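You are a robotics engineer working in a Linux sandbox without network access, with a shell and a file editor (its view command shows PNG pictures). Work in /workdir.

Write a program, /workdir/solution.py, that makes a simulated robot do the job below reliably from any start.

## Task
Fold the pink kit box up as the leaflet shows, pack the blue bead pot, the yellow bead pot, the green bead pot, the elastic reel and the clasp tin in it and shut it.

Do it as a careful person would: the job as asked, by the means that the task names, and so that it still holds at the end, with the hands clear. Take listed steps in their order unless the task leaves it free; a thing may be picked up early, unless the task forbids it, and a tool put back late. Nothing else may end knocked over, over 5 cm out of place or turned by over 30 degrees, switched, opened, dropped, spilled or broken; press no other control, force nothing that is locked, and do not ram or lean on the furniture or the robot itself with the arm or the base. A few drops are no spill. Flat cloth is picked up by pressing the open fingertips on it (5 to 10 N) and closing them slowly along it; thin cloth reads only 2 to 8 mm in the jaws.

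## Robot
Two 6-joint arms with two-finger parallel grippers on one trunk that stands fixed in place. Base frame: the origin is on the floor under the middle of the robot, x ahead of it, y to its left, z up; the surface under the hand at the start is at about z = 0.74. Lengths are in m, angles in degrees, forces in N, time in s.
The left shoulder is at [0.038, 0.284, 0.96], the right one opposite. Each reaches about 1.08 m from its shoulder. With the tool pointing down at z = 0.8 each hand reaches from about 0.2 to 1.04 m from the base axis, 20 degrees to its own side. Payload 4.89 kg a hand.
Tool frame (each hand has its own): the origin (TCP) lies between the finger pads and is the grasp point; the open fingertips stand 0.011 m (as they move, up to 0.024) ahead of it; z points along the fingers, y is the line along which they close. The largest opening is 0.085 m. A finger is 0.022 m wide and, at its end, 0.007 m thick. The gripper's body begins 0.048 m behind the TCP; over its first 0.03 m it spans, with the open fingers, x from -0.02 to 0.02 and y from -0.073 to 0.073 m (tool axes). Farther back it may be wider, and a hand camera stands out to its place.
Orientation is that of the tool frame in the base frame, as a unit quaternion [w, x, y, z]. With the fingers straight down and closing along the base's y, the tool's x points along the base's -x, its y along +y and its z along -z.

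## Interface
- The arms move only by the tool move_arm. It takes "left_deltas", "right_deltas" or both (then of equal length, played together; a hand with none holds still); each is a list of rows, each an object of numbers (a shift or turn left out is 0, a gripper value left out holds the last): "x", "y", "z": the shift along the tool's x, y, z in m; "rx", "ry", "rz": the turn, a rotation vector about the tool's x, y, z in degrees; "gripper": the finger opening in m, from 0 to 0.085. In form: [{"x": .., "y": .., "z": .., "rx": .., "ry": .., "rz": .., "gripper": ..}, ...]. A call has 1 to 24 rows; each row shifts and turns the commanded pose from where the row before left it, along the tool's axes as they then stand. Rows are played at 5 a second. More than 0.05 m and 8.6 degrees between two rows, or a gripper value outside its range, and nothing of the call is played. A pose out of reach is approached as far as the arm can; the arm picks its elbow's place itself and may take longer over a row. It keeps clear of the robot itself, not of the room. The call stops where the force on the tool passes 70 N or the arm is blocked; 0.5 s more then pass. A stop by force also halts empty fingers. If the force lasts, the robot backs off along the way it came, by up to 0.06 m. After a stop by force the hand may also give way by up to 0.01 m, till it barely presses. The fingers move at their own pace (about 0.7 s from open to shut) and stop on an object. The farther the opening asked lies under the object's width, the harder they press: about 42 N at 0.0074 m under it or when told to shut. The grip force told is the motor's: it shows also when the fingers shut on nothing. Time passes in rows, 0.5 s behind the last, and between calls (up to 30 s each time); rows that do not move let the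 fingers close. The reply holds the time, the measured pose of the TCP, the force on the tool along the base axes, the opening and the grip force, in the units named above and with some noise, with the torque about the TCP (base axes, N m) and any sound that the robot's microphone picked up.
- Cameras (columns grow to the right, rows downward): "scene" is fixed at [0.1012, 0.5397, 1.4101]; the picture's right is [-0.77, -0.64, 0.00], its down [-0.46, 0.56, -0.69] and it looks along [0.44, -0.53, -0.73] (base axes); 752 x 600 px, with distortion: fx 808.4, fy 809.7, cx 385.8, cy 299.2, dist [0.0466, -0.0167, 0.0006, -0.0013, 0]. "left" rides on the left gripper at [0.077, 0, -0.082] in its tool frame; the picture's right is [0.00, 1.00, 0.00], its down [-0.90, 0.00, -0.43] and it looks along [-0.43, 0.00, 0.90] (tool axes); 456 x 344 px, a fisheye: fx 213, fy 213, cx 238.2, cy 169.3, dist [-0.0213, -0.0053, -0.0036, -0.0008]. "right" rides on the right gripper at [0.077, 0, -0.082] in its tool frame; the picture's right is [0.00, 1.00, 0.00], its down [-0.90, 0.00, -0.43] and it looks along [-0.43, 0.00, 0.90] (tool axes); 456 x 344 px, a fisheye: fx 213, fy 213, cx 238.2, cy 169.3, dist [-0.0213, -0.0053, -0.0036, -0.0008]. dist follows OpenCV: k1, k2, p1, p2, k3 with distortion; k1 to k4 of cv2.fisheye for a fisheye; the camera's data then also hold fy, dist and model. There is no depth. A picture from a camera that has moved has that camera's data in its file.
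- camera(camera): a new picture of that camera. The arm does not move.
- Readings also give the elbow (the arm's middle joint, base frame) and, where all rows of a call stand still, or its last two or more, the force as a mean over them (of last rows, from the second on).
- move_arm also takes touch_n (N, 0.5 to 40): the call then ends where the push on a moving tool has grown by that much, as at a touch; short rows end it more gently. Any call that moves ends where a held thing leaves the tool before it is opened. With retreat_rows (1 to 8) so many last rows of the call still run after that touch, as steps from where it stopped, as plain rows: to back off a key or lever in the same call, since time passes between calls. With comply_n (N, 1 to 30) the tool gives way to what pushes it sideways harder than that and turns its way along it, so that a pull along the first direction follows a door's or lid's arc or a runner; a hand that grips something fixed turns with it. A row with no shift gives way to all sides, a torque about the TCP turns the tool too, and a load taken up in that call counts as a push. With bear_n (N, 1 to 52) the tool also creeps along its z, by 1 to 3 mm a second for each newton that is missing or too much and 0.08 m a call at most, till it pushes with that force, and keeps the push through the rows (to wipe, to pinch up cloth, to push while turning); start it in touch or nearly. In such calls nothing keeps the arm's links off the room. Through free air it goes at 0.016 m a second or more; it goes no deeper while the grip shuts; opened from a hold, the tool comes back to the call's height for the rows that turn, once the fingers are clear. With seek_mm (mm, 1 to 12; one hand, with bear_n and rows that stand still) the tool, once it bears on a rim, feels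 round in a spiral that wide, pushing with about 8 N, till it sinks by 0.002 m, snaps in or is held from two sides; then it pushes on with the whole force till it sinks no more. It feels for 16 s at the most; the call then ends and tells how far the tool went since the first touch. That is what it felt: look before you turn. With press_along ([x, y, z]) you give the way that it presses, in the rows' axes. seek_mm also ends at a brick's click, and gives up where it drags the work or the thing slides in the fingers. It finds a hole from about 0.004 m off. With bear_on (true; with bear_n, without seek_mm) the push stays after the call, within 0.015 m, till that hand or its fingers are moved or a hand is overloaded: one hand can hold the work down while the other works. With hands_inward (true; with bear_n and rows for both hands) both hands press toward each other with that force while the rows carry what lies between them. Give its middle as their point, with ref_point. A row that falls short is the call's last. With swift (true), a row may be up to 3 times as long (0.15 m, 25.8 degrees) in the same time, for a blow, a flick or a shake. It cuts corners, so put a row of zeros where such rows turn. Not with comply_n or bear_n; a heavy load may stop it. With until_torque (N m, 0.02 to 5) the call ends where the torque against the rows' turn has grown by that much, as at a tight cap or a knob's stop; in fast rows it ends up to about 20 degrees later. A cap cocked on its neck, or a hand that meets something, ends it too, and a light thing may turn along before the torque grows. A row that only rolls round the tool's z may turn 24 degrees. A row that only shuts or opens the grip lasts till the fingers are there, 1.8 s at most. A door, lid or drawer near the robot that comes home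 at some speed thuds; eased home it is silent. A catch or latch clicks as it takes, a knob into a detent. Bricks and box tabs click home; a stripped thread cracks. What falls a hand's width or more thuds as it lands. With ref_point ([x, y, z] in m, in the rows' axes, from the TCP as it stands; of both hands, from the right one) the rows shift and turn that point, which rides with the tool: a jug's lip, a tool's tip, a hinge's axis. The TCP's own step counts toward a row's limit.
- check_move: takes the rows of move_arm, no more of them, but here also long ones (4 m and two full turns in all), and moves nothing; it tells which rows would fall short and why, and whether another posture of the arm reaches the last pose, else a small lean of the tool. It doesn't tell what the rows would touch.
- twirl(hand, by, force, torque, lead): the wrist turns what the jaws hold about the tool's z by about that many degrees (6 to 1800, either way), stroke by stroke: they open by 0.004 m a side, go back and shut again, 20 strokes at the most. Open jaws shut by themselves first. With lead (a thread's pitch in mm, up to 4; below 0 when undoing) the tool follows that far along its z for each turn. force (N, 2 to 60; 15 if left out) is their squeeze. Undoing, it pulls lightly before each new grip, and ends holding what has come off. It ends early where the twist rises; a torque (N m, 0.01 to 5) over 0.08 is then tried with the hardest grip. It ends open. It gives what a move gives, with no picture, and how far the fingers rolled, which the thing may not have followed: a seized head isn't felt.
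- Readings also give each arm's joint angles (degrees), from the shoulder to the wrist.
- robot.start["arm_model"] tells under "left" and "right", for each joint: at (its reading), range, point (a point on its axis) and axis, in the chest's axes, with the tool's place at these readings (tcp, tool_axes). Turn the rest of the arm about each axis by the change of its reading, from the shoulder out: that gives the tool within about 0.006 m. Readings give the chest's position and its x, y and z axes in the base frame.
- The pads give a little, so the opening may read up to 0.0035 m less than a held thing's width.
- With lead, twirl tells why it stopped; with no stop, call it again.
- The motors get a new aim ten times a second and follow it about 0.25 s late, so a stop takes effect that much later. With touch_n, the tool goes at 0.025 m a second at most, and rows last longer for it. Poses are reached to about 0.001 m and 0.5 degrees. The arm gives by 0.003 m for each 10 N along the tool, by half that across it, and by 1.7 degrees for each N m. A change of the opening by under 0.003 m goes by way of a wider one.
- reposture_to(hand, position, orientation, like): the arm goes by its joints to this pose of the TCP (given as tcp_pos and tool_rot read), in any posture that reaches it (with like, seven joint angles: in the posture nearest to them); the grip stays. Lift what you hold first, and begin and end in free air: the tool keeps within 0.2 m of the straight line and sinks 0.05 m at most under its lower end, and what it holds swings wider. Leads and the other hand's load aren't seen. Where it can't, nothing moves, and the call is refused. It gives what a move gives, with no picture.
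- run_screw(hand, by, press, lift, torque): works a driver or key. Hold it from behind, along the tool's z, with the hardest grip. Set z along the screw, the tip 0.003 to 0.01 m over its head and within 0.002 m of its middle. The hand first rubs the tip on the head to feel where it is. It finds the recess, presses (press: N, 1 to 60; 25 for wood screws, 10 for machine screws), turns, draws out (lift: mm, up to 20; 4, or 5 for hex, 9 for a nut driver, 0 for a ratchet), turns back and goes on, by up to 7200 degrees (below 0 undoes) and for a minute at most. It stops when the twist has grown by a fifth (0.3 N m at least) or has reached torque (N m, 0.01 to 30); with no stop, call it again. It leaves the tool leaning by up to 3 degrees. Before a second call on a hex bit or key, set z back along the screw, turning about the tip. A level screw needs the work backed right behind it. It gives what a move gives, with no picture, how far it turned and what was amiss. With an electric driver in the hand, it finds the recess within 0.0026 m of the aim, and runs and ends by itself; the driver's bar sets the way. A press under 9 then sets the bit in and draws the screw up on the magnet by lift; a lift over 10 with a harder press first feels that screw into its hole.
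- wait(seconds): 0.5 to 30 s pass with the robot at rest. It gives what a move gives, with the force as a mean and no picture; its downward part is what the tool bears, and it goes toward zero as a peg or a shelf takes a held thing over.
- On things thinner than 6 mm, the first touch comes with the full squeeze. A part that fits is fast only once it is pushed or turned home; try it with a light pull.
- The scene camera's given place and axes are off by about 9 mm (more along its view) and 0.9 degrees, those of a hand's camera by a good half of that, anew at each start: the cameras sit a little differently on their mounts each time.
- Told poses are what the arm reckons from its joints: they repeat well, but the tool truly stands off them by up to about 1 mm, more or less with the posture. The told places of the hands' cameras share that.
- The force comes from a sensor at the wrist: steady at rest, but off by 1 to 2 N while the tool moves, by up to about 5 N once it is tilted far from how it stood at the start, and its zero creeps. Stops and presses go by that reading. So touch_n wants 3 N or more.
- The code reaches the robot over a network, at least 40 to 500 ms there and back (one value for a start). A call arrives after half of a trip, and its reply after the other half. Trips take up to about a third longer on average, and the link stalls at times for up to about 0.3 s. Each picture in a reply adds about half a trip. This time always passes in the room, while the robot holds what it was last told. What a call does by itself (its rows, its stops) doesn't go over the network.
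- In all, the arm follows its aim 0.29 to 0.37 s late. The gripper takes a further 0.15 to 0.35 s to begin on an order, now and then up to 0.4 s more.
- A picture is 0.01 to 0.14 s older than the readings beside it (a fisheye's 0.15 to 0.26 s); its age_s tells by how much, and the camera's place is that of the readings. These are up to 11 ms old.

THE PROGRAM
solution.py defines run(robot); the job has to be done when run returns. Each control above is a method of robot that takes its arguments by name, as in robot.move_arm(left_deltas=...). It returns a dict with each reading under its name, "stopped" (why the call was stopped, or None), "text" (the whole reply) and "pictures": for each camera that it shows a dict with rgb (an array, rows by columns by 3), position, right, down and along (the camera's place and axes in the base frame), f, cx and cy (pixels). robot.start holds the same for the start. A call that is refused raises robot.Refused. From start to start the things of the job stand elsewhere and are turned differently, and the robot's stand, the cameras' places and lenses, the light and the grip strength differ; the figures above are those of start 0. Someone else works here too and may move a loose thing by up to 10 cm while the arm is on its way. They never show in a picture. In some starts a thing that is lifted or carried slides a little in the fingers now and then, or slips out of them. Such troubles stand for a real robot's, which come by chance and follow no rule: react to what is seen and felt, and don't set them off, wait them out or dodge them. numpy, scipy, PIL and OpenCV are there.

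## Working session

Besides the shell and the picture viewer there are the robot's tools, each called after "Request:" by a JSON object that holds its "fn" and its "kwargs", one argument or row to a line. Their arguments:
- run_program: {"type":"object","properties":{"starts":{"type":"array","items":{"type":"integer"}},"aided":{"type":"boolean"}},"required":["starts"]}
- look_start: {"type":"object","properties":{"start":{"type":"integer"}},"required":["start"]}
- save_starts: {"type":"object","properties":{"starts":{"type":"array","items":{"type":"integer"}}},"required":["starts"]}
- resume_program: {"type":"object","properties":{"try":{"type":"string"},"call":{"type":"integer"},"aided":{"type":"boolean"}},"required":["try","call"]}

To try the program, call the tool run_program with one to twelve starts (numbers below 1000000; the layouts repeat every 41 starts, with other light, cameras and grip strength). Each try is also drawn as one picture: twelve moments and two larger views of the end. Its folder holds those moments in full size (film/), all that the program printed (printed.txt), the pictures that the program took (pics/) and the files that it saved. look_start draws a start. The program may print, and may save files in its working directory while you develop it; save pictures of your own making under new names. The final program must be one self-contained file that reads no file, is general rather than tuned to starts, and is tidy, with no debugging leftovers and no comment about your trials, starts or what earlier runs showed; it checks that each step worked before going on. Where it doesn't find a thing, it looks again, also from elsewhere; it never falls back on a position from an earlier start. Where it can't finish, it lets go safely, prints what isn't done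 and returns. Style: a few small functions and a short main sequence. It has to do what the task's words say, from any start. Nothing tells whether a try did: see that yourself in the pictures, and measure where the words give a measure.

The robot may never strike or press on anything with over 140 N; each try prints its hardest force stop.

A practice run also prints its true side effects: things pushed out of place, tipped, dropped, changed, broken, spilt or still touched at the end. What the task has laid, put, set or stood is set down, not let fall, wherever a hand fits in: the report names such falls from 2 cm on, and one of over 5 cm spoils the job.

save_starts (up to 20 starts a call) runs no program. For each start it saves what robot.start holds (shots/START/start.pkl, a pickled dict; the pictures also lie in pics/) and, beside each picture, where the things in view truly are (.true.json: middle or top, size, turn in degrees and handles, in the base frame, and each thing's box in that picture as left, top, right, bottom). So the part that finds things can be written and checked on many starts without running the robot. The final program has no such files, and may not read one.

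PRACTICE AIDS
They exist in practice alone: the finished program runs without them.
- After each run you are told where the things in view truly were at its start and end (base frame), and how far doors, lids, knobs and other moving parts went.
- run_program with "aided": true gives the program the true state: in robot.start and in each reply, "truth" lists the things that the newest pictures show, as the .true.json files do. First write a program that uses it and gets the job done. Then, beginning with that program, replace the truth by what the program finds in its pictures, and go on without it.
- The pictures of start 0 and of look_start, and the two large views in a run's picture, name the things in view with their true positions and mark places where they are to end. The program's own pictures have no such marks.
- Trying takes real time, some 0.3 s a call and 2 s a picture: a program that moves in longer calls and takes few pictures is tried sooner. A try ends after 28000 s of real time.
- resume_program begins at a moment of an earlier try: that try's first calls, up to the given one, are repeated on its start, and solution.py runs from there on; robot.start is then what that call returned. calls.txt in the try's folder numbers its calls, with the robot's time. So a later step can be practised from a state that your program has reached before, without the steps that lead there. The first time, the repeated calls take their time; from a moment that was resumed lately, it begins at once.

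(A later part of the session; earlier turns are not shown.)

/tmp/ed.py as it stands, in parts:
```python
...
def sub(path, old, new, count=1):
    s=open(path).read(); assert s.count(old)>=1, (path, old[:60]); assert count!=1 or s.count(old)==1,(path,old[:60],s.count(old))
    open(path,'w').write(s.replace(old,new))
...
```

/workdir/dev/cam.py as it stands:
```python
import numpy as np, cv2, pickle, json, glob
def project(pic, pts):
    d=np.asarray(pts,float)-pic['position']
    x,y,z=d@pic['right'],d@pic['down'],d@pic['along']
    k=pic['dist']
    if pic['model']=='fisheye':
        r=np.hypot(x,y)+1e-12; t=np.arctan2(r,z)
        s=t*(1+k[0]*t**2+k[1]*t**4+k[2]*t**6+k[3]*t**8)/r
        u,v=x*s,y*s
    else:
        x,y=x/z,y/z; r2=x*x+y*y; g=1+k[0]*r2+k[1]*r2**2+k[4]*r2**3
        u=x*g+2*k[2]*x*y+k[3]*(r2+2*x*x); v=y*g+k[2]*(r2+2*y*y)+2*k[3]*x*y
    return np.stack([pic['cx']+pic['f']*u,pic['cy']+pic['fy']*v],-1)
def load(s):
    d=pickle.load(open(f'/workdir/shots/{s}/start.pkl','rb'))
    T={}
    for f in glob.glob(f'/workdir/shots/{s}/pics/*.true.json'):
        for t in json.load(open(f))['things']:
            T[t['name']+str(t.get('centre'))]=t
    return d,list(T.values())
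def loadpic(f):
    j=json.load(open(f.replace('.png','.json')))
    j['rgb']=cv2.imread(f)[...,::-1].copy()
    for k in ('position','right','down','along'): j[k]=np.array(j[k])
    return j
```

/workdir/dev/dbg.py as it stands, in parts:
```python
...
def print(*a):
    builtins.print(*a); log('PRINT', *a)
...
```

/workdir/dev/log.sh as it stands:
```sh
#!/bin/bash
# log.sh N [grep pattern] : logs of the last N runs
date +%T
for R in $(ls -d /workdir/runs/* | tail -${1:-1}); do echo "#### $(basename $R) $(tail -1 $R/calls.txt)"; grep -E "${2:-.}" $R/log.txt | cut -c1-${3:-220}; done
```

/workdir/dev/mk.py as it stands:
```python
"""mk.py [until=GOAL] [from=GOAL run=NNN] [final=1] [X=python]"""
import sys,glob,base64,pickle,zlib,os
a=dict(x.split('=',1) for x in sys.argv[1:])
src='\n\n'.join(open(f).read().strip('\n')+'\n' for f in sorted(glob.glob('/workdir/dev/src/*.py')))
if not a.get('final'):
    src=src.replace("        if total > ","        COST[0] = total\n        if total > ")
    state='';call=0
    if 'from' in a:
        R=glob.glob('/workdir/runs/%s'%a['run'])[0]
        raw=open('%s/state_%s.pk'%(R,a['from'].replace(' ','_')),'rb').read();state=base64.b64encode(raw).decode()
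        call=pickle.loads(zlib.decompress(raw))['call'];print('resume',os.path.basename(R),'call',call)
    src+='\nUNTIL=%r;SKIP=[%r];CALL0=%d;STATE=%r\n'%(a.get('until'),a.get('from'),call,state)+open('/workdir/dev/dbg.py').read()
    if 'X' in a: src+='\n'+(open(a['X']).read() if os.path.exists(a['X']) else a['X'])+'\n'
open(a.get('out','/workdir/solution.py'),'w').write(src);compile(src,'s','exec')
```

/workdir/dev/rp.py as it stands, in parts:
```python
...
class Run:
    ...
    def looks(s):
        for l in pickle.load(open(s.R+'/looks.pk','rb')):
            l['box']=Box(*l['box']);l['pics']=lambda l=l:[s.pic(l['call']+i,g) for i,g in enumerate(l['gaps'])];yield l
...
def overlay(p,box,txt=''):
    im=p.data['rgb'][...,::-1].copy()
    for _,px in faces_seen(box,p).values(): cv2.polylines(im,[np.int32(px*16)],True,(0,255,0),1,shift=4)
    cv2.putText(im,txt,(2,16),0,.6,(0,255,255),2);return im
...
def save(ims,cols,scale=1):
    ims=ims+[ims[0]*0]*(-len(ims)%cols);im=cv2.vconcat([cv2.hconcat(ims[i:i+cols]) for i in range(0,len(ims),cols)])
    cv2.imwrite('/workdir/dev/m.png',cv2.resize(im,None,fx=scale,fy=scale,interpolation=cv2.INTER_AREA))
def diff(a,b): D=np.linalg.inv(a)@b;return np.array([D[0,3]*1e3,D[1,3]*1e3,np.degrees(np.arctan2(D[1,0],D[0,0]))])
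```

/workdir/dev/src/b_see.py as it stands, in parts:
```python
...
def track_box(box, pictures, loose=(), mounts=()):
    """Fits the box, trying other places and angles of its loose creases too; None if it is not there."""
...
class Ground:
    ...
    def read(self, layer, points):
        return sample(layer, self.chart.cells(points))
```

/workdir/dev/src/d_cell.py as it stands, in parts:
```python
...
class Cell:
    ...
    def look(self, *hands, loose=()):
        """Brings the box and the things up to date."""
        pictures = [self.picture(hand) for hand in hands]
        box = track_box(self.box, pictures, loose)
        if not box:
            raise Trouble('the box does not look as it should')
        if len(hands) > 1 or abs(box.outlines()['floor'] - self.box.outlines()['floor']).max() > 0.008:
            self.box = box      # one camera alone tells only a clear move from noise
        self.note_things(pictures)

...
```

```bash
cd /workdir; cat dev/src/e_steps.py
```

```text
# ---------------------------------------------------------------- getting ready

def look_round(cell, places, yaws):
    """Pictures from both hands, each over one of two places."""
    places, pictures = sorted(places, key=lambda place: -place[1]), []
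    for yaw in yaws:
        cell.travel({hand: tool(place, yaw) for hand, place in zip(HANDS, places)}, dict.fromkeys(HANDS, 0))
        pictures += [cell.picture(hand) for hand in HANDS]
    return pictures


def find_box(cell, mounts=()):
    """Searches the table for the box from high up; gives the pictures that show it."""
    angles, yaws = {}, np.arange(0, 360, 3)
    if cell.box:
        angles, yaws = cell.box.angles, yaws[cell.box.pose[:2, 0] @ (cos(yaws), sin(yaws)) > cos(50)]
    rough = search_box(angles, yaws, [cell.picture(hand) for hand in HANDS])
    for ahead in (0.5, 0.35, 0.65):
        middle = carry(rough.pose, (-0.05, 0.03, 0.3)) if rough else np.array([ahead, 0, TABLE + 0.3])
        middle[:2] = middle[:2].clip((0.35, -0.15), (0.7, 0.15))
        pictures = look_round(cell, (middle + 0.2 * Y, middle - 0.2 * Y), (110, 250, 180))
        rough = search_box(angles, yaws, pictures)
        box = rough and track_box(rough, pictures, cell.touched, mounts)
        if box:
            cell.box = box
            return pictures
    raise Trouble('the box is not to be seen')


def find_box_again(cell):
    try:
        cell.look(*HANDS, loose=cell.touched)
    except Trouble:
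        cell.note_things(find_box(cell))


def survey(cell):
    """Finds the blank, calibrates the hand cameras on it and maps the table."""
    mounts = list(cell.mounts.values())
    pictures = find_box(cell, mounts)
    pictures += look_round(cell, carry(cell.box.pose, [(0, -0.1, 0.13), (0, 0.2, 0.13)]), (180,))
    box = track_box(cell.box, pictures, mounts=mounts)
    if not box:
        raise Trouble('the blank has moved')
    cell.box, cell.ground = box, Ground(box, pictures)
    cell.note_things(pictures)
    find_things(cell, THINGS)


def find_things(cell, names):
    """Looks from one place after another until these things have been seen."""
    for yaw, ahead in product((180, 120, 240), (0.55, 0.72, 0.38)):
        if not all(name in cell.things for name in names):
            cell.note_things(look_round(cell, [(ahead, y, TABLE + 0.26) for y in (0.2, -0.2)], [yaw]))


def best_move(cell, borne, free, turns):
    """The (x, y, turn) of the box that best puts `borne` on the table and `free` in the clear."""
    box, ground = cell.box, cell.ground
    moves = np.array(list(product(np.arange(-12, 13) / 100, np.arange(-20, 13) / 100, turns)))

    def moved(points, share=1.0):
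        (x, y, yaw), (u, v, _) = share * moves.T[..., None], np.transpose(points)
        x, y = x + u * cos(yaw) - v * sin(yaw), y + u * sin(yaw) + v * cos(yaw)
        return carry(box.pose, np.stack([x, y, 0 * x], axis=-1))[..., :2]

    def room(places):
        gaps = [norm(places - pose[:2, 3]) - 0.025 for pose in cell.things.values()]
        return np.min([ground.read(ground.room, places), places[..., 0] - 0.15, *gaps], axis=(0, 2))

    outline = np.vstack(list(Box(shift(), box.angles).outlines().values()))[::3]
    swept = np.min([room(moved(outline, share)) for share in (0.25, 0.5, 0.75, 1)], axis=0)
    effort = (2 + norm(moves * (20, 20, 0.08)) + crowding(swept + 0.005)) * moves.any(axis=1)
    places = moved(free)
    away = norm(abs(places) - ARM_ROOT[:2])
    reach = np.min([away - 0.28, 0.84 - away, places[..., 0] - 0.185], axis=(0, 2))
    inland = ground.read(ground.inland, moved(borne)).min(axis=1)
    return moves[(crowding(np.array([inland, room(places), reach])).sum(axis=0) + effort).argmin()]


def make_room(cell, borne, free):
    """Slides the box to where the next folds can be made: by its front wall, or under a fingertip."""
    walled = cell.box.angles['inner wall'] > 45
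    x, y, yaw = best_move(cell, borne, free, range(-20, 21, 5) if walled else [0])
    if not (x or y or yaw):
        return
    slide = [shift(x * share, y * share) @ turn(Z, yaw * share) for share in (0, 0, 0.25, 0.5, 0.75, 1, 1)]
    start = tool((0, -0.078, 0.028)) if walled else tool((0, 0.025, 0.005), 0, (0, -3))
    job = cell.begin([start, shift(z=0.05) @ slide[-1] @ start], IN_PLACE, gap=0.035 * walled, touched=FRONT)
    cell.look(job.hand)
    job.land(start)
    if walled:
        job.grip(0)
    job.move([pose @ shift(z=-0.006 * (not walled)) @ start for pose in slide], step=0.008)
    if walled:
        job.grip(0.035)
    cell.box.pose = cell.box.pose @ slide[-1]
    cell.lift(job.hand)
    cell.look(*HANDS)


# ---------------------------------------------------------------- folding

IN_PLACE = [(shift(), spin) for spin in HALF_TURNS]
FRONT = ('front wall', 'wall top', 'inner wall', 'left front ear', 'right front ear')
COVER = ('back wall', 'lid', 'flap', 'left wing', 'right wing')
ON_FRONT_WALL = np.array([tool((0, -0.0828, 0.053), yaw, (0, -lean))
                          for yaw in range(-135, -44, 15) for lean in (10, 18, 26)])


def finger(x, z, lean=0):
    """A shut hand in a crease's frame, with the near edge of its tip at x and z.

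    It is canted a little, so that the tip never drags flat over the table.
    """
    return tool((x, 0, z), 0, (lean, 3), at=(-0.011, 0, TIP))


def at_crease(name, offsets=(0,)):
    return [(PANELS[name].crease @ shift(y=y), spin) for y in offsets for spin in HALF_TURNS]


def measure(cell, guesses):
    """Looks at which angles these creases rest."""
    cell.box = cell.box.bent(guesses)
    cell.look(*HANDS, loose=list(guesses))
    return cell.box.angles


def confirm(cell, angles, slack=25, about=()):
    """Looks whether creases rest at these `angles`; others are only guessed to be `about` so."""
    seen = measure(cell, {**angles, **dict(about)})
    for name, angle in angles.items():
        if abs(seen[name] - angle) > slack:
            raise Trouble(f'the {name} rests at {seen[name]:.0f} degrees')
    cell.box = cell.box.bent(angles)


def pry_up(job, reach):
    """Lifts a flat panel by its edge: once to loosen it, then till it stands."""
    outside = finger(reach + 0.011, 0.003)
    stand = [finger((reach - 0.007) * cos(a), reach * (sin(a) - 0.23)) for a in range(15, 61, 5)]
    for bite, z in ((0.009, -0.0007), (0.01, -0.0007), (0.012, -0.001)):
        loosen = [finger(reach * cos(a) - bite, reach * sin(a) + z) for a in range(0, 37, 3)]
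        job.move([finger(reach + 0.004, z), *loosen], step=0.003)
        job.move([finger(reach + 0.009, 0.4 * reach), outside, outside], step=0.008)
        if job.push([finger(reach + 0.002, 0.001)] + stand + [finger(-0.008, 0.72 * reach)], step=0.005) > 1.8:
            return
        job.move([finger(reach + 0.011, 0.8 * reach), outside, outside], step=0.008)
    raise Trouble('the card does not come up')


def fold_up(cell, name, overbend, dwell, rest):
    """Bends a side, a wing or the flap so far over that it springs back to `rest`."""
    crease, reach = PANELS[name].crease, PANELS[name].reach
    bend = [finger(0.73 * reach * cos(a) - 0.002, 0.73 * reach * sin(a)) for a in np.linspace(60, overbend, 9)]
    job = cell.begin_held([finger(reach + 0.011, 0.003), bend[3], bend[-1]], at_crease(name, (0, -0.02, 0.02)),
                          cell.holds(carry(crease, grid([-0.11], (-0.03, 0, 0.03)))),
                          touched=[name], stages=[{name: 90}, {name: overbend}])
    if cell.box.angles[name] < 50:
        pry_up(job, reach)
    else:
        job.move([finger(reach, 0.6 * reach)] + bend[:4], step=0.008)
    job.move(bend[4:])
    if dwell:
        cell.arms.wait(dwell)
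    job.move(bend[::-1] + [finger(0.8 * reach, 0.7 * reach)], step=0.01)
    cell.lift(*HANDS)
    confirm(cell, {name: rest}, about={ear: -17 for ear, panel in PANELS.items() if panel.parent == name})


def fold_ear(cell, side, end):
    """Sweeps an ear round into the box, then nudges its side upright again."""
    name, sx, sy = f'{side} {end} ear', SIDES[side], 1 if end == 'back' else -1

    def orbit(angle, radius=0.046, z=0.011):
        place = sx * (0.08 - radius * sin(angle)), sy * (0.078 + radius * cos(angle)), z
        lean = sx * np.interp(angle, (-38, -5, 20, 90), (0, 12, 12, 0)), sy * np.interp(angle, (-20, 45), (0, 10))
        return tool(place, 90, lean)

    def nudge(x, z=0.035):
        return tool((sx * x, sy * 0.055, z), 90, (0, sy * 6))

    sweep = [orbit(a) for a in np.linspace(-20, 149, 16)]
    job = cell.begin_held([orbit(-38, 0.054), orbit(0), orbit(45), orbit(90), sweep[-1], nudge(0.087), nudge(0.112)],
                          [(shift(), turn(Z, spin)) for spin in range(0, 360, 30)],
                          cell.holds(grid((-0.025, 0, 0.025), [-sy * 0.035])), touched=[f'{side} side', name])
    job.move(sweep)
    job.move(sweep[:5:-1] + [orbit(45, z=HOVER)])
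    if end == 'front':
        job.move([nudge(0.112, 0.075)] * 2 + [nudge(0.112)] * 2 + [nudge(0.1)] + [nudge(0.087)] * 6
                 + [nudge(0.095), nudge(0.11), nudge(0.11, HOVER)], step=0.03)
    confirm(cell, {f'{side} side': 86, name: 88})


def lift_front(cell):
    """Kinks the front strip's end up, gets a finger under it, stands it up and curls it over."""
    outside = finger(0.1155, 0.003)
    kink = [finger(0.05 + np.interp(a, (0, 12), (0.05, 0.0475)) * cos(a), 0.051 * sin(a) - 0.0005)
            for a in range(0, 46, 3)]
    stand = [finger((0.101 - 0.011 * sin(a)) * cos(a), (0.101 - 0.011 * sin(a)) * sin(a) + 0.001)
             for a in (*range(0, 30, 3), *range(30, 91, 6))]
    curl = [finger(-0.021 * sin(a), 0.052 + 0.019 * cos(a)) for a in range(0, 81, 10)]
    curl += [finger(-0.055, 0.052), finger(-0.052, 0.03)]
    job = cell.begin_held([outside, stand[12], stand[-1], curl[-1]], at_crease('front wall'),
                          cell.holds([(0, 0.045, 0)]), touched=FRONT)
    job.move([finger(0.109, -0.0005), *kink], step=0.003)
    job.move([finger(0.112, 0.022), outside, outside], step=0.006)
    job.move(stand, step=0.012)
    job.move(curl, step=0.007)
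    job.move([finger(-0.052, 0.06), finger(0.02, 0.11), finger(0.08, 0.12)], step=0.012)
    if measure(cell, {'front wall': 48, 'wall top': 48, 'inner wall': 20})['front wall'] < 20:
        raise Trouble('the front wall has not come up')


def roll_front(cell):
    """Rolls the inner wall over the front ears and clicks its tabs into the floor."""
    gap = 0.045

    def jaws(y, z, lean=0, side=-1):
        """An open hand across the front wall, with its outer or its inner fingertip at y and z."""
        return tool((0, y, z), 0, (0, lean), at=(0, -side * gap / 2, 0.0212))

    wall = [jaws(-0.185, 0.047, -12), jaws(-0.125, 0.033, -30), jaws(-0.11, 0.033, -30), jaws(-0.084, 0.043, -30)]
    over = [jaws(-0.084, 0.043, lean) for lean in range(-25, 1, 5)]
    seat = [jaws(y, z, 3, 1) for y, z in ((-.054, .005), (-.062, .005), *[(-.083, .012)] * 3, (-.083, .004))]
    astride = jaws(-0.1, 0.018)
    job = cell.begin_held([*wall, over[-1], seat[0]], IN_PLACE, cell.holds([(0, 0.045, 0)]), 0.016,
                          gap=gap, touched=FRONT)
    job.move(wall, step=0.008)
    job.move(over)
    job.move([jaws(-0.086, 0.03), astride], step=0.004)
    for _ in range(3):
        job.move(seat, step=0.003)
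        job.move([astride], step=0.006)
        if cell.arms.clicks >= 2:
            break
    cell.lift(job.hand)
    cell.box = cell.box.bent(dict(zip(FRONT, (89.5, 82, 97, 90, 90))))
    if cell.arms.clicks < 2:
        confirm(cell, {'front wall': 89.5}, slack=15)


def crease_back_wall(cell):
    """Lifts the cover by its flap, so that a finger fits under it afterwards."""
    def pinch(angle, z=0.018):
        pull, lean = 0.002 * min(angle / 10, 1), 14 + angle / 6
        return PANELS['back wall'].folded(angle) @ tool((0, 0.2846 + z * sin(lean) + pull, z * cos(lean)), 0, (0, lean))

    job = cell.begin_held([pinch(max(cell.box.angles['back wall'], 0)), pinch(48)], IN_PLACE, ON_FRONT_WALL, 0.007,
                          gap=0.04, touched=COVER)
    if not 0.0007 < job.grip(0) < 0.008:
        raise Trouble('the fingers missed the flap')
    job.move([pinch(a) for a in (*np.linspace(max(cell.box.angles['back wall'], 3), 48, 11), *[48] * 12)])
    job.move([pinch(a) for a in range(45, 19, -5)])
    job.grip(0.04)
    job.move([pinch(20, 0.07), shift(z=0.03) @ pinch(20, 0.07)])
    if measure(cell, {'back wall': 14, 'lid': 0, 'flap': 72})['back wall'] < 6:
        raise Trouble('the back wall has fallen flat again')


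def hook(angle):
    """A finger under the far end of the lid, with the cover raised by this angle."""
    return finger(0.18 * cos(angle), 0.18 * sin(angle), np.interp(angle, (15, 80), (32, 10)))


def swing_cover_up(cell, then=(), stages=()):
    """Hooks a finger under the lid and stands the back wall upright."""
    swing = [hook(a) for a in np.linspace(np.clip(cell.box.angles['back wall'] - 20, 5.5, 30), 90, 20)]
    job = cell.begin_held([shift(0.05) @ swing[0], swing[10], swing[-1], *then],
                          at_crease('back wall', (0, -0.03, 0.03)), ON_FRONT_WALL, 0.007,
                          touched=COVER, stages=stages)
    job.move(swing[:1], step=0.008)
    job.move(swing)
    return job


def raise_back_wall(cell):
    job = swing_cover_up(cell)
    cell.arms.wait(10)
    job.move([hook(a) for a in range(85, 29, -5)] + [shift(0.05) @ hook(30)])
    confirm(cell, {'back wall': 37, 'lid': 0})


def shut(cell):
    """Lowers the lid, tucks its flap behind the front wall and presses it home."""
    def on_lid(angle):
        return finger(0.002 * sin(angle) - 0.11 * cos(angle), 0.051 + 0.11 * sin(angle) + 0.002 * cos(angle),
                      np.clip(angle, 0, 15))

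    job = swing_cover_up(cell, [on_lid(43), on_lid(13)], [{'back wall': 90, 'lid': 47}])
    cell.box = cell.box.bent({'back wall': 45, 'lid': 15})      # where the cover would spring back to
    job.move([on_lid(a) for a in (85, 75, 65, 57, 50, 43)], step=0.012, touch_n=10)
    stand = shift(z=0.01) @ np.linalg.inv(cell.box.pose) @ cell.arms.aim[cell.holder]
    tucker, cell.holder = Job(cell, cell.holder, shift(), stand), None
    tucker.move([shift(z=0.004)] * 2 + [shift(y=-0.045)], step=0.015)
    job.move([on_lid(a) for a in (37, 32, 27, 21)], step=0.007, touch_n=10)
    tucker.move([shift(y=0.004)], step=0.005)
    if job.push([on_lid(12)], step=0.004) > 9:
        raise Trouble('the flap has caught on the front wall')
    tucker.move([shift(y=-0.025), shift(0, -0.07, 0.06)], step=0.03)
    if job.push([on_lid(-1)], step=0.003) > 12:
        raise Trouble('something keeps the lid from going down')
    cell.arms.wait(10)
    job.move([shift(z=0.025) @ on_lid(-1)], step=0.003)
    cell.lift(*HANDS, height=0.15)
    cell.box = cell.box.bent({'back wall': 88, 'flap': 87})
    if measure(cell, {'lid': 92})['lid'] < 80:
        raise Trouble('the lid has sprung open')


# ---------------------------------------------------------------- packing

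def grasp(width, z=0.002):
    """The hand on a thing that stands at the origin."""
    return tool((0, 0, z), at=(0, 0, np.interp(width, (0.02, 0.04, 0.06), (0.0237, 0.0219, 0.0185))))


def pick(cell, name, places):
    """Picks the thing up after a close look at it, in a grasp that suits one of the `places`."""
    width = THINGS[name][0]
    yaws = range(0, 360, 180 if name == 'clasp tin' else 20)
    tilts = [shift(z=-0.011 * abs(sin(tilt))) @ turn(Y, tilt, 0.022 * Z) for tilt in (0, -20, 20, -38, 38)]
    placings, obstacles = [cell.paths([grasp(width)], product(places, [tilt])) for tilt in tilts], cell.obstacles([name])
    later = {hand: [cell.rate(hand, paths, width, obstacles)[0].min() for paths in placings] * len(yaws)
             for hand in HANDS}
    planned = None
    for _ in range(4):
        find_things(cell, [name])
        if name not in cell.things:
            raise Trouble(f'the {name} is not to be seen')
        before, planned = planned, cell.things.pop(name)
        frame = np.linalg.inv(cell.box.pose) @ planned
        ways = [(frame @ turn(Z, yaw), tilt) for yaw in yaws for tilt in tilts]
        job = cell.begin([grasp(width)], ways, gap=width + 0.022, hands=later)
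        seen = cell.note_things([cell.picture(job.hand)]).get(name, before)
        if seen is not None and norm((seen - planned)[:3, 3]) < 0.012:
            break
    else:
        raise Trouble(f'the {name} is not where it seemed to be')
    twist = np.degrees(np.arctan(planned[:3, 1] @ seen[:3, 0] / (planned[:3, 0] @ seen[:3, 0] + 1e-9)))
    job.frame = np.linalg.inv(cell.box.pose) @ shift(*(seen - planned)[:3, 3]) @ cell.box.pose @ job.frame
    job.frame = job.frame @ turn(Z, twist * (name == 'clasp tin'))
    job.land(grasp(width))
    if abs(job.grip(width - 0.012) - width + 0.001) > 0.005:
        raise Trouble(f'the fingers missed the {name}')
    cell.things.pop(name, None)
    return job


def free_places(cell, depth):
    """Where the next thing may go: first the middle, then beside it, then before and behind it."""
    middle, count = shift(0, 0.004, CARD), len(cell.packed)
    if not count:
        return [middle @ turn(Z, yaw) for yaw in range(0, 360, 45)]
    places = [middle @ turn(Z, yaw + 90 * (count > 2)) @ shift(0.025 + depth / 2) for yaw in (0, 180)]
    return [place @ half for place in places for half in HALF_TURNS
            if all(norm((place - pose)[:3, 3]) > 0.02 for pose in cell.packed.values())]


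def lower(job, width):
    """Lowers the held thing till it stands; gives how far above its place that is."""
    arms, (down,) = job.cell.arms, job.path([grasp(width, 0)])
    job.move([grasp(width, 0.025)] * 3, step=0.03)
    arms.settle([job.hand])
    arms.move({job.hand: [down]}, step=0.003, touch_n=4)
    return (arms.pose(job.hand) - down)[2, 3]


def pack(cell, name):
    """Carries the thing into the box; if that cannot be done, takes it back."""
    width, depth = THINGS[name]
    places = free_places(cell, depth)
    fetch = pick(cell, name, places)
    hand, back = fetch.hand, lifted(cell.arms.aim[fetch.hand])
    try:
        ways = [(place, fetch.spin) for place in places]
        job = cell.begin([grasp(width)], ways, gap=cell.arms.gap[hand], hands={hand: 0})
        cell.look(hand)
        if lower(job, width) > 0.012:
            raise Trouble(f'something is in the way of the {name}')
    except Trouble:
        cell.lift(hand)
        cell.travel({hand: back})
        lower(fetch, width)
        raise
    if cell.arms.opening(hand) < width - 0.007:
        raise Trouble(f'the {name} has slipped out')
    job.grip(width + 0.008)
    cell.lift(hand)
    picture = cell.picture(hand)
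    top = carry(cell.box.pose @ job.frame, grid(*[(-0.008, 0, 0.008)] * 2) + Z * THING_HEIGHT)
    if sample(picture.pink, picture.pixels(top)[None]).mean() > 0.7:
        raise Trouble(f'the {name} is not in its place')
    cell.things.pop(name, None)
    cell.packed[name] = job.frame


# ---------------------------------------------------------------- the job

def steps():
    """The job in order, as (what it achieves, the room it needs, function, arguments)."""
    floor = [*grid((-0.05, 0.05), (-0.05, 0.06)), (0, -0.09, 0), (0, 0.13, 0)]
    yield 'blank found', None, survey, ()
    room = floor, [*grid((-0.155, 0.155), [0]), *grid((-0.135, 0.135), (-0.14, 0.14))]
    for side in SIDES:
        yield f'{side} side up', room, fold_up, (f'{side} side', 152, 15, 88)
    for end, side in product(('back', 'front'), SIDES):
        yield f'{side} {end} ear in', room, fold_ear, (side, end)
    yield 'front wall up', (floor, grid((-0.02, 0.02), (-0.21, -0.24))), lift_front, ()
    yield 'inner wall rolled over', None, roll_front, ()
    room = [*floor, *grid((-0.04, 0.04), [0.2])], grid((-0.145, 0.145), [0.22])
    for side in SIDES:
        yield f'{side} wing in', room, fold_up, (f'{side} wing', 150, 15, 90)
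    room = [*floor, (0, 0.18, 0)], grid([0], (-0.12, 0.36, 0.465))
    yield 'flap in', room, fold_up, ('flap', 141, 0, 74)
    yield 'back wall creased', None, crease_back_wall, ()
    yield 'back wall up', room, raise_back_wall, ()
    for name in THINGS:
        yield f'{name} packed', None, pack, (name,)
    yield 'lid shut', None, shut, ()


def let_go(cell):
    """Opens any hand that grips something and lifts both hands clear."""
    arms = cell.arms
    for hand in HANDS:
        if arms.opening(hand) > arms.gap[hand] + 0.0007:
            arms.move({hand: [arms.aim[hand]]}, gaps={hand: np.clip(arms.opening(hand) + 0.012, 0.045, 0.085)})
    cell.lift(*HANDS, height=0.22)


def park(cell):
    cell.lift(*HANDS)
    cell.travel({hand: parked(hand) for hand in HANDS})


def attempt(cell, goal, room, step, arguments):
    """Does a step, taking a fresh look and trying again where it goes wrong."""
    cell.failed = []
    for tries in range(5):
        try:
            if tries and cell.ground:
                find_box_again(cell)
            if room:
                make_room(cell, *room)
            step(cell, *arguments)
            return True
        except (Trouble, cell.arms.robot.Refused) as trouble:
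            print(f'{goal}: {trouble}')
            cell.failed.append(cell.job)
            let_go(cell)
    return False


def run(robot):
    cell = Cell(robot)
    to_do = list(steps())
    while to_do and attempt(cell, *to_do[0]):
        del to_do[0]
    attempt(cell, 'hands clear', None, park, ())
    print('Not done: ' + ', '.join(goal for goal, *_ in to_do) if to_do else 'The box is packed and shut.')
```

```bash
cd /workdir; head -3 runs/062_start38/moves.txt | cut -c1-260; awk '{n=$1+0} n>=224 && n<=256' runs/062_start38/moves.txt | cut -c1-260; cat dev/dbg.py
```

```text
3 5.5 find_box>look_round>travel l16 F[-0.5 -0.4 -0.5] g0.0000 r16 F[0.2 0.5 0.2] g0.0000
6 11.6 find_box>look_round>travel l21 F[-0.5 -0.3 -0.3] g0.0000 r21 F[-0.1  0.   0.1] g0.0000
9 16.0 find_box>look_round>travel l12 F[-0.3 -0.1  0. ] g0.0000 r12 F[-0.2 -0.3 -0.1] g0.0000
224 590.5 pick>begin>lift l2 F[ 0.4 -0.2 -0.8] g0.0000 r2 F[1.3 0.7 0.1] g0.0000
225 594.0 pick>begin>travel l12 F[-0.1 -0.5 -0.4] g0.0588 r0 F[1.2 0.9 0.7] g0.0000
227 596.4 pick>land>land l5 F[-0.1 -0.8 -0.5] g0.0588 r0 F[1.4 0.8 0.2] g0.0000
228 598.5 pick>land>land l5 F[-0.1 -0.3 -0.1] g0.0588 r0 F[1.3 0.8 0.3] g0.0000
229 600.1 pack>pick>grip l1 F[-0.2 -1.   0.4] g0.0364 r0 F[1.2 1.2 0.7] g0.0000
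230 601.8 pack>begin>lift l4 F[ 0.  -0.8 -1.1] g0.0364 r0 F[0.8 1.  0.8] g0.0000
231 604.5 pack>begin>travel l9 F[ 0.2 -0.4 -0.6] g0.0364 r0 F[1.3 0.7 0.6] g0.0000
233 607.6 pack>lower l5 F[-0.1 -0.4 -0.1] g0.0360 r0 F[1.1 0.9 0.7] g0.0000
234 609.6 pack>lower l9 F[ 0.1 -0.9  0.3] g0.0360 r0 F[1.4 0.5 0.4] g0.0000
235 611.2 pack>lift l3 F[ 0.1 -0.2 -1.2] g0.0360 r0 F[1.1 1.  0.5] g0.0000
236 613.9 pack>travel l9 F[-0.2  0.  -0.2] g0.0360 r0 F[0.8 0.9 0.1] g0.0000
237 615.8 pack>lower l5 F[-0.2 -0.2 -0.4] g0.0360 r0 F[1.1 1.3 0. ] g0.0000
238 618.0 pack>lower l9 F[ 0.  -0.5  0.9] g0.0360 r0 F[1.2 1.  0.3] g0.0000
239 619.7 let_go l1 F[-0.1 -0.1 -0.7] g0.0480 r0 F[1.3 1.  0.5] g0.0000
240 622.1 let_go>lift l7 F[-0.2 -0.6 -0.7] g0.0480 r7 F[1.3 0.7 0.2] g0.0000
243 626.9 pick>begin>travel l6 F[-0.1 -0.5  0.1] g0.0588 r0 F[1.  1.  0.1] g0.0000
245 629.4 pick>land>land l5 F[ 0.  -0.3 -0.1] g0.0588 r0 F[1.4 0.9 0.2] g0.0000
246 631.3 pick>land>land l5 F[-0.2 -0.6 -0.2] g0.0588 r0 F[1.3 1.1 0. ] g0.0000
247 633.0 pack>pick>grip l1 F[-0.3 -0.3  0.1] g0.0364 r0 F[1.3 1.1 0.2] g0.0000
248 634.7 pack>begin>lift l4 F[ 0.  -0.5 -0.8] g0.0364 r0 F[1.4 0.5 0.6] g0.0000
249 637.1 pack>begin>travel l7 F[ 0.2 -0.1 -0.8] g0.0364 r0 F[1.  0.9 0.6] g0.0000
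251 640.2 pack>lower l5 F[ 0.2 -0.7 -0.6] g0.0364 r0 F[1.4 0.8 0.6] g0.0000
252 643.0 pack>lower l9 F[ 0.5 -0.3  0.1] g0.0364 r0 F[1.3 0.8 0.3] g0.0000
253 644.5 pack>grip l1 F[ 0.3 -0.2 -0.5] g0.0448 r0 F[1.3 0.8 0.4] g0.0000
254 646.3 pack>lift l4 F[ 0.3 -0.3 -0.3] g0.0448 r0 F[1.6 0.3 0.8] g0.0000
256 649.6 pick>begin>travel l9 F[-0.4 -0.4 -0.4] g0.0588 r0 F[1.  0.8 0.3] g0.0000


# ======== dev add-on
import builtins, pickle, time, traceback, base64, zlib
np.set_printoptions(precision=1, suppress=True, linewidth=250)
def log(*a):
    with open('log.txt', 'a') as f: builtins.print(*a, file=f)
def print(*a):
    builtins.print(*a); log('PRINT', *a)
def short(n): return ''.join(w[0] for w in n.split()) if ' ' in n else n
class Spy:
    def __init__(s, r):
        s.r, s.start, s.Refused, s.n, s.t, s.truth, s.items = r, r.start, r.Refused, CALL0, 0, {}, []
        s.note(r.start); s.last = r.start
    def note(s, rep):
        s.t = rep.get('time_s', s.t)
        for t in rep.get('truth', []):
            s.truth[t['name'].replace('pink kit box ', '').replace('lid wing', 'wing').replace('lid flap', 'flap')] = dict(t, n=s.n)
            if t['name'] in ('bead pot', 'elastic reel', 'clasp tin'): s.items.append((s.n, t))
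    def __getattr__(s, name):
        def call(**k):
            rep = getattr(s.r, name)(**k); s.n += 1; s.note(rep)
            if name != 'camera':
                s.last = rep
                who = [f.name for f in traceback.extract_stack()[-7:-1] if f.name not in ('move', 'follow', 'attempt', 'run', 'dev_attempt')]
                with open('moves.txt', 'a') as f:
                    builtins.print(s.n, s.t, '>'.join(who[-3:]), *['%s%d F%s g%.4f' % (h[0], len(k.get(h + '_deltas', [])), np.array(rep[h + '_wrist_force']), rep[h + '_finger_gap']) for h in HANDS], file=f)
                extra = [l for l in rep['text'].split('\n') if l and not l.startswith(('time_s', 'left_', 'right_', 'chest', 'left joints', 'right joints', 'taken', 'stops so far'))]
                if extra: log('  [%d]' % s.n, who[-2:], ' | '.join(extra)[:250])
            return rep
        return call
def compare(cell, tag, seen=()):
    spy = cell.arms.robot; out = '  %d %s' % (spy.n, tag)
    fresh = {k: t for k, t in spy.truth.items() if t['n'] >= spy.n - 1}
    b = fresh.get('pink kit box')
    if b:
        D = np.linalg.inv(shift(*b['centre'][:2], TABLE) @ turn(Z, b['yaw'])) @ cell.box.pose
        out += ' err%s' % np.array([D[0, 3] * 1e3, D[1, 3] * 1e3, np.degrees(np.arctan2(D[1, 0], D[0, 0]))])
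    if hasattr(cell, 'was'):
        D = np.linalg.inv(cell.was) @ cell.box.pose
        v = np.array([D[0, 3] * 1e3, D[1, 3] * 1e3, np.degrees(np.arctan2(D[1, 0], D[0, 0]))])
        if abs(v).max() > 1.5: out += ' moved%s' % v
    cell.was = cell.box.pose
    old = cell.__dict__.setdefault('old', {})
    for n, a in cell.box.angles.items():
        t = fresh.get(n, {}).get('now'); o = old.setdefault(n, [0, 0])
        if abs(a - o[0]) > 3 or (t is not None and abs(t - o[1]) > 2):
            out += ' %s=%.0f/%s' % (short(n), a, '?' if t is None else '%.0f' % t); old[n] = [a, o[1] if t is None else t]
    for n in seen:
        its = [t for k, t in spy.items if k >= spy.n - 10 and t['name'] in n]
        out += ' %s' % n[:3] + (':%.0f' % (1e3 * min(norm(t['centre'][:2] - seen[n][:2, 3]) for t in its)) if its else '')
    log(out)
LOOKS = []
def dev_look(self, *hands, _look=Cell.look, **k):
    spy, seen, tag = self.arms.robot, (), 'lookFAIL'
    rec = dict(call=spy.n + 1, hands=hands, box=(self.box.pose, self.box.angles), loose=k.get('loose', ()), gaps=[self.arms.opening(h) for h in hands], things=dict(self.things), packed=dict(self.packed))
    try:
        seen = _look(self, *hands, **k); tag = 'look'; return seen
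    finally:
        compare(self, tag)
        LOOKS.append(dict(rec, truth={k: t for k, t in spy.truth.items() if t['n'] >= rec['call']}, items=[t for n, t in spy.items if n >= rec['call']]))
        pickle.dump(LOOKS, open('looks.pk', 'wb'))
Cell.look = dev_look
def dev_choose(self, *a, _c=Cell.choose):
    t0 = time.process_time(); hand, way, stand = _c(self, *a)
    S = np.linalg.inv(self.box.pose) @ stand
    log('  %d choose %s spin %.0f at %s | other tip %s lean %s yaw %.0f | cost %.1f (%.1fs)' % (self.arms.robot.n, hand, np.degrees(np.arctan2(way[1][1, 0], way[1][0, 0])), way[0][:2, 3] * 100, carry(S, Z * TIP) * 100, np.degrees(np.arcsin(-S[:2, 2])).round(), np.degrees(np.arctan2(S[1, 0], S[0, 0])), COST[0], time.process_time() - t0))
    return hand, way, stand
Cell.choose = dev_choose
COST = [0]
def dev_note(self, pictures, _n=Cell.note_things):
    seen = _n(self, pictures)
    if traceback.extract_stack()[-2].name in ('pick', 'find_things'): compare(self, 'note', seen)
    return seen
Cell.note_things = dev_note
def dev_settle(self, hands, _s=Arms.settle):
    m = self.miss(hands); aim = dict(self.aim); _s(self, hands)
    if m > .003: log('  %d settle %.1f ->' % (self.robot.n, m * 1e3), *[(self.aim[h] - aim[h])[:3, 3] * 1e3 for h in hands])
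Arms.settle = dev_settle
def dev_attempt(cell, goal, room, step, arguments, _a=attempt):
    spy = cell.arms.robot
    if SKIP[0]:
        if goal != SKIP[0]: return True
        SKIP[0] = None
        st = pickle.loads(zlib.decompress(base64.b64decode(STATE)))
        cell.arms.aim, cell.arms.gap, cell.holder, cell.things = st['aim'], st['gap'], st['holder'], st['things']
        cell.packed = st.get('packed', {}); cell.arms.clicks = st.get('clicks', 0)
        for h in HANDS: cell.mounts[h][:] = st['mounts'][h]
        cell.box = Box(*st['box']); cell.ground = Ground.__new__(Ground); cell.ground.__dict__.update(st['ground'])
        cell.ground.chart = Chart.__new__(Chart); cell.ground.chart.__dict__.update(st['chart'])
    if cell.ground:
        st = dict(aim=cell.arms.aim, gap=cell.arms.gap, holder=cell.holder, things=cell.things, packed=cell.packed, clicks=cell.arms.clicks, mounts=cell.mounts, box=(cell.box.pose, cell.box.angles), call=spy.n,
                  ground={k: np.float32(v) for k, v in cell.ground.__dict__.items() if k != 'chart'}, chart=cell.ground.chart.__dict__)
        open('state_%s.pk' % goal.replace(' ', '_'), 'wb').write(zlib.compress(pickle.dumps(st)))
    if goal == UNTIL: raise StopIteration
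    log('== %s  call %d t %.0f real %.0f' % (goal, spy.n, spy.t, time.time() - T0))
    ok = _a(cell, goal, room, step, arguments)
    if goal == 'blank found' and ok: compare(cell, 'survey', cell.things); log('  mounts', *[m * [1e3, 1e3, 1e3, 1, 1, 1] for m in cell.mounts.values()])
    return ok
attempt = dev_attempt
def park(cell, _p=park):
    _p(cell); spy = cell.arms.robot
    if not spy.truth or not cell.box: return
    spy.camera(camera='scene'); T = spy.truth
    log('FINAL', *['%s%.0f' % (short(n), T[n]['now']) for n in PANELS if n in T])
    for l in LOOKS[::-1]:
        b = l['truth'].get('pink kit box')
        if not b: continue
        F = np.linalg.inv(shift(*b['centre'][:2], TABLE) @ turn(Z, b['yaw']))
        its = sorted({t['name'][0] + '%.0f,%.0f,%.0f' % tuple(carry(F, t['centre']) * 1e3) for t in l['items']})
        if len(its) >= 5: log('FINAL', l['call'], *its); break
def run(robot, _run=run):
    global T0; T0 = time.time()
    try: _run(Spy(robot))
    except StopIteration: pass
    except Exception: log(traceback.format_exc()[-1500:])
    log('end real %.0f' % (time.time() - T0), time.strftime('%T', time.gmtime(T0)))
```

```bash
cd /workdir; grep -n -A22 "== inner wall" runs/062_start29/log.txt | cut -c1-220; ls runs/062_start29 | head -40
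```

```text
38:== inner wall rolled over  call 117 t 295 real 549
39-  117 choose left spin 0 at [0. 0.] | other tip [0.6 3.5 0.7] lean [-10.  17.] yaw -28 | cost 6.8 (0.3s)
40-  121 look err[-0.3  0.7  0.1] fw=48/48
41-  [127] ['roll_front'] stopped in row 7 (left hand): the held thing left the tool; the commanded pose is now the measured one
42-PRINT inner wall rolled over: stopped in row 7 (left hand): the held thing left the tool; the commanded pose is now the measured one
43-  130 look err[-0.  -0.2  0.3] moved[0.1 2.1 0.2] fw=52/51 iw=11/20 lfe=84/88
44-  130 choose left spin 0 at [0. 0.] | other tip [0.6 3.5 0.7] lean [-10.  17.] yaw -28 | cost 14.5 (0.2s)
45-  133 look err[-0.3  0.2  0.2]
46-  [140] ['roll_front'] heard: click, click
47-== right wing in  call 142 t 352 real 630
48-  143 choose left spin 0 at [0. 0.] | other tip [ 0.2 10.5 13.3] lean [-8. 14.] yaw -22 | cost 0.4 (0.0s)
49-  145 look err[0.7 0.2 0.2] fw=90/90 wt=82/81 iw=97/98 lfe=90/90
50-  153 look err[-0.6  0.4  0.3] moved[  8.3 -19.5  -5. ]
51-  153 choose right spin 0 at [ 7.2 20.2] | other tip [-2.7 19.1  0.8] lean [-26. -14.] yaw -33 | cost 1.8 (0.5s)
52-  156 look err[-1.   0.8  0.1]
53-  168 look err[-1.7  0.   0.1] moved[-2.7 -1.  -0. ] rw=90/91
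54-== left wing in  call 168 t 418 real 718
55-  168 choose left spin 180 at [-7.2 20.2] | other tip [ 4.  24.8  0.6] lean [-19.  34.] yaw 30 | cost 4.1 (0.4s)
56-  171 look err[0.  1.8 0.8] moved[1.7 1.7 0.7]
57-  183 look err[1.5 0.8 0.6] moved[ 3.5 -0.7  0.8] lw=91/93
58-== flap in  call 183 t 469 real 782
59-  183 choose left spin 0 at [0. 0.] | other tip [-2.5 39.6 23.2] lean [-6. 11.] yaw 15 | cost 1.1 (0.0s)
60-  185 look err[1.5 0.8 0.6]
calls.txt
film
film.png
log.txt
looks.pk
moves.txt
pics
printed.txt
solution.py
state_back_wall_creased.pk
state_back_wall_up.pk
state_blue_bead_pot_packed.pk
state_clasp_tin_packed.pk
state_elastic_reel_packed.pk
state_flap_in.pk
state_front_wall_up.pk
state_green_bead_pot_packed.pk
state_hands_clear.pk
state_inner_wall_rolled_over.pk
state_left_back_ear_in.pk
state_left_front_ear_in.pk
state_left_side_up.pk
state_left_wing_in.pk
state_lid_shut.pk
state_right_back_ear_in.pk
state_right_front_ear_in.pk
state_right_side_up.pk
state_right_wing_in.pk
state_yellow_bead_pot_packed.pk
```

```bash
cd /workdir; cat dev/rp.py; cat dev/t_looks.py; cat dev/sum.sh; cat /tmp/ed.py
```

```text
"""offline access to a run's pictures"""
import sys,glob,pickle,zlib,time,re;sys.path.insert(0,'/workdir/dev')
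from cam import loadpic
exec(''.join(open(f).read() for f in sorted(glob.glob('/workdir/dev/src/*.py'))))
np.set_printoptions(precision=1,suppress=True,linewidth=200)
class Run:
    def __init__(s,n):
        s.R=R=glob.glob('/workdir/runs/%s'%n)[0]
        s.states={f.split('state_')[1][:-3].replace('_',' '):pickle.loads(zlib.decompress(open(f,'rb').read())) for f in glob.glob(R+'/state_*')}
        calls=[int(l.split()[0]) for l in open(R+'/calls.txt') if 'camera' in l]
        files=[f for f in sorted(glob.glob(R+'/pics/*.png')) if '/000_' not in f]
        s.files=dict(zip(calls[::-1],files[::-1]));s.mounts=next(iter(s.states.values()))['mounts']
    def pic(s,c,gap=0):
        f=s.files[c];p=Picture(loadpic(f),s.mounts['left' if 'left' in f else 'right'].copy())
        M=np.eye(4);M[:3]=np.transpose([(0,1,0),(-.902,0,-.431),(-.431,0,.902),(.077,0,-.082)]);b=hand_balls(gap)[:10]
        p.blot_out(carry(p.told@np.linalg.inv(M),b[:,:3]),b[:,3]);return p
    def looks(s):
        for l in pickle.load(open(s.R+'/looks.pk','rb')):
            l['box']=Box(*l['box']);l['pics']=lambda l=l:[s.pic(l['call']+i,g) for i,g in enumerate(l['gaps'])];yield l
    def box(s,goal): return Box(*s.states[goal]['box'])
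def overlay(p,box,txt=''):
    im=p.data['rgb'][...,::-1].copy()
    for _,px in faces_seen(box,p).values(): cv2.polylines(im,[np.int32(px*16)],True,(0,255,0),1,shift=4)
    cv2.putText(im,txt,(2,16),0,.6,(0,255,255),2);return im
def classes(p):
    im=p.data['rgb'][...,::-1]//3;im[p.pink]=(180,120,255);im[p.table]=(200,100,0);return im
def save(ims,cols,scale=1):
    ims=ims+[ims[0]*0]*(-len(ims)%cols);im=cv2.vconcat([cv2.hconcat(ims[i:i+cols]) for i in range(0,len(ims),cols)])
    cv2.imwrite('/workdir/dev/m.png',cv2.resize(im,None,fx=scale,fy=scale,interpolation=cv2.INTER_AREA))
def diff(a,b): D=np.linalg.inv(a)@b;return np.array([D[0,3]*1e3,D[1,3]*1e3,np.degrees(np.arctan2(D[1,0],D[0,0]))])
"""replay looks: angle errors of loose creases, pose errors"""
exec(open('/workdir/dev/rp.py').read())
import os
ims=[];E={}
for R in sorted(sum((glob.glob('/workdir/runs/%s*'%a) for a in sys.argv[1:]),[])):
    r=Run(os.path.basename(R));T={}
    for l in r.looks():
        T.update({k:t['now'] for k,t in l['truth'].items() if 'now' in t})
        if not l['loose']: continue
        P=l['pics']();b0=l['box'].bent({k:v for k,v in T.items() if k not in l['loose'] and abs(v)>3});b=track_box(b0,P,l['loose'])
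        if not b: print(R[-7:],l['call'],'NONE');ims+=[overlay(p,b0,'%s %d'%(R[-2:],l['call'])) for p in P];continue
        e={n:b.angles[n]-l['truth'][n]['now'] for n in l['loose'] if n in l['truth']}
        for n in e: E.setdefault(n.split()[-1] if 'wall' not in n else n,[]).append(round(e[n]))
        bad={n:(round(b0.angles[n]),round(b.angles[n]),T[n]) for n in e if abs(e[n])>11 and T[n]>-3}
        if bad: print(R[-7:],l['call'],bad);ims+=[overlay(p,b,'%s %d'%(R[-2:],l['call'])) for p in P]
for n in E: print(n,len(E[n]),'mean %.1f sd %.1f'%(np.mean(E[n]),np.std(E[n])),min(E[n]),max(E[n]))
if ims: save(ims[:12],4,.55)
bash /workdir/dev/log.sh $1 'PRINT|FAIL|settle|passed its|reach|Error|FINAL|thud' 150 | grep -v 'packed and shut' | sed 's/the force on the tool //; s/(the readings.*//; s/; the commanded.*//; s/ s move_arm//; s/ s camera//'
import re
def sub(path, old, new, count=1):
    s=open(path).read(); assert s.count(old)>=1, (path, old[:60]); assert count!=1 or s.count(old)==1,(path,old[:60],s.count(old))
    open(path,'w').write(s.replace(old,new))
def block(path, start, end, new):
    s=open(path).read(); i=s.index(start); j=s.index(end,i+1) if end else len(s)
    open(path,'w').write(s[:i]+new+s[j:])
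A,B,C,D,E=['/workdir/dev/src/%s.py'%n for n in ('a_geo','b_see','c_arm','d_cell','e_steps')]
```

```bash
cd /workdir; cat > /tmp/t1.py <<'E'
exec(open('/workdir/dev/rp.py').read())
r=Run('062_start38');ims=[]
for l in r.looks():
    if l['call'] in (263,276):
        P=l['pics']();b=track_box(l['box'],P)
        print(l['call'],diff(l['box'].pose,b.pose),{k:round(t['now']) for k,t in l['truth'].items() if 'now' in t})
        ims+=[overlay(P[0],l['box'],'old'),overlay(P[0],b,'new')]
save(ims,2,1)
E
python3 /tmp/t1.py; grep -h "look err.*moved" runs/06[12]_*/log.txt | wc -l; for r in runs/06[12]_*; do awk -v r=$r '/== blue/{p=1} /== lid shut/{p=0} p&&/moved/{print r,$0}' $r/log.txt; done | cut -c1-140
```

```text
263 [-1.2  1.8 -0.7] {'left front ear': 90, 'inner wall': 94, 'wall top': 85, 'front wall': 89, 'left back ear': 89, 'left side': 90, 'flap': 74, 'right front ear': 90, 'back wall': 37}
276 [-0.3 11.7  0.1] {'inner wall': 94, 'wall top': 85, 'front wall': 89, 'left back ear': 89, 'flap': 74, 'right front ear': 90, 'back wall': 37, 'right side': 90, 'right back ear': 88}
279
runs/061_start11   297 look err[-0.5 -1.7 -0.5] moved[-1.3 -2.3  0.1]
runs/061_start23   279 look err[-2.   3.  -0.3] moved[-1.8  1.   0.1]
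runs/061_start6   294 look err[ 1.  -3.8  0.3] moved[-0.9 -3.2  0.1]
runs/061_start6   354 look err[ 1.4 -1.4  0.9] moved[0.5 2.6 0.6]
runs/061_start9   207 look err[ 1.9  2.4 -0.1] moved[0.9 1.9 0.2]
runs/062_start38   242 look err[ 0.3 -2.1 -0.2] moved[-0.4 -4.   0.5]
runs/062_start38   276 look err[-0.   8.5 -0.1] moved[-0.3 11.7  0.1]
runs/062_start38   290 look err[ 0.8 -2.8 -0.6] moved[  0.8 -11.3  -0.5]
```

View /workdir/dev/m.png

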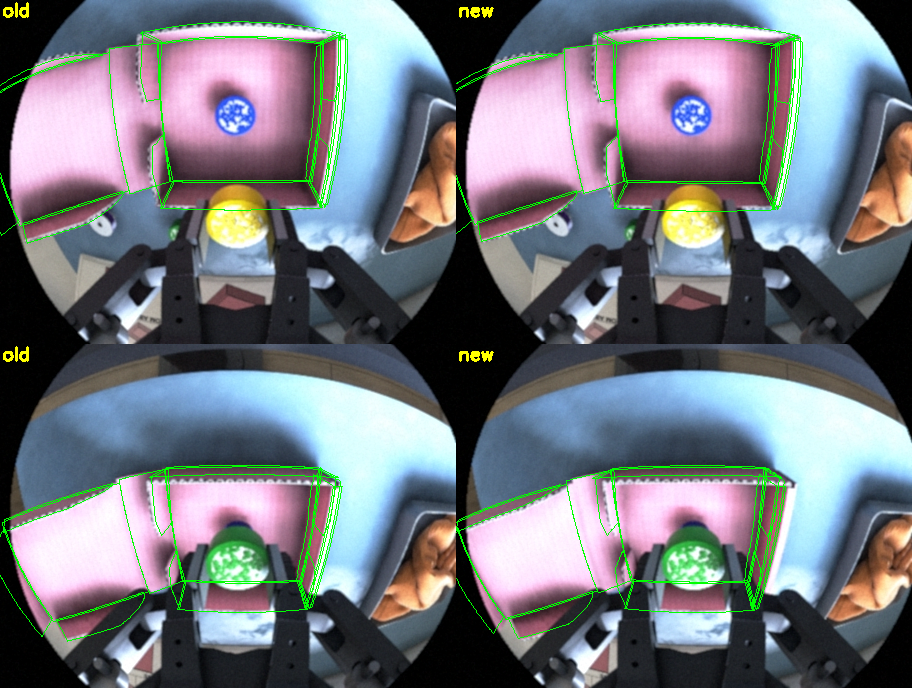

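```bash
cd /workdir; cp -r dev/src dev/src_062; python3 - <<'E'
exec(open('/tmp/ed.py').read())
sub(D,".max() > 0.008:",".max() > 0.015:")
E
python3 dev/mk.py
```

```text
(no output)
```

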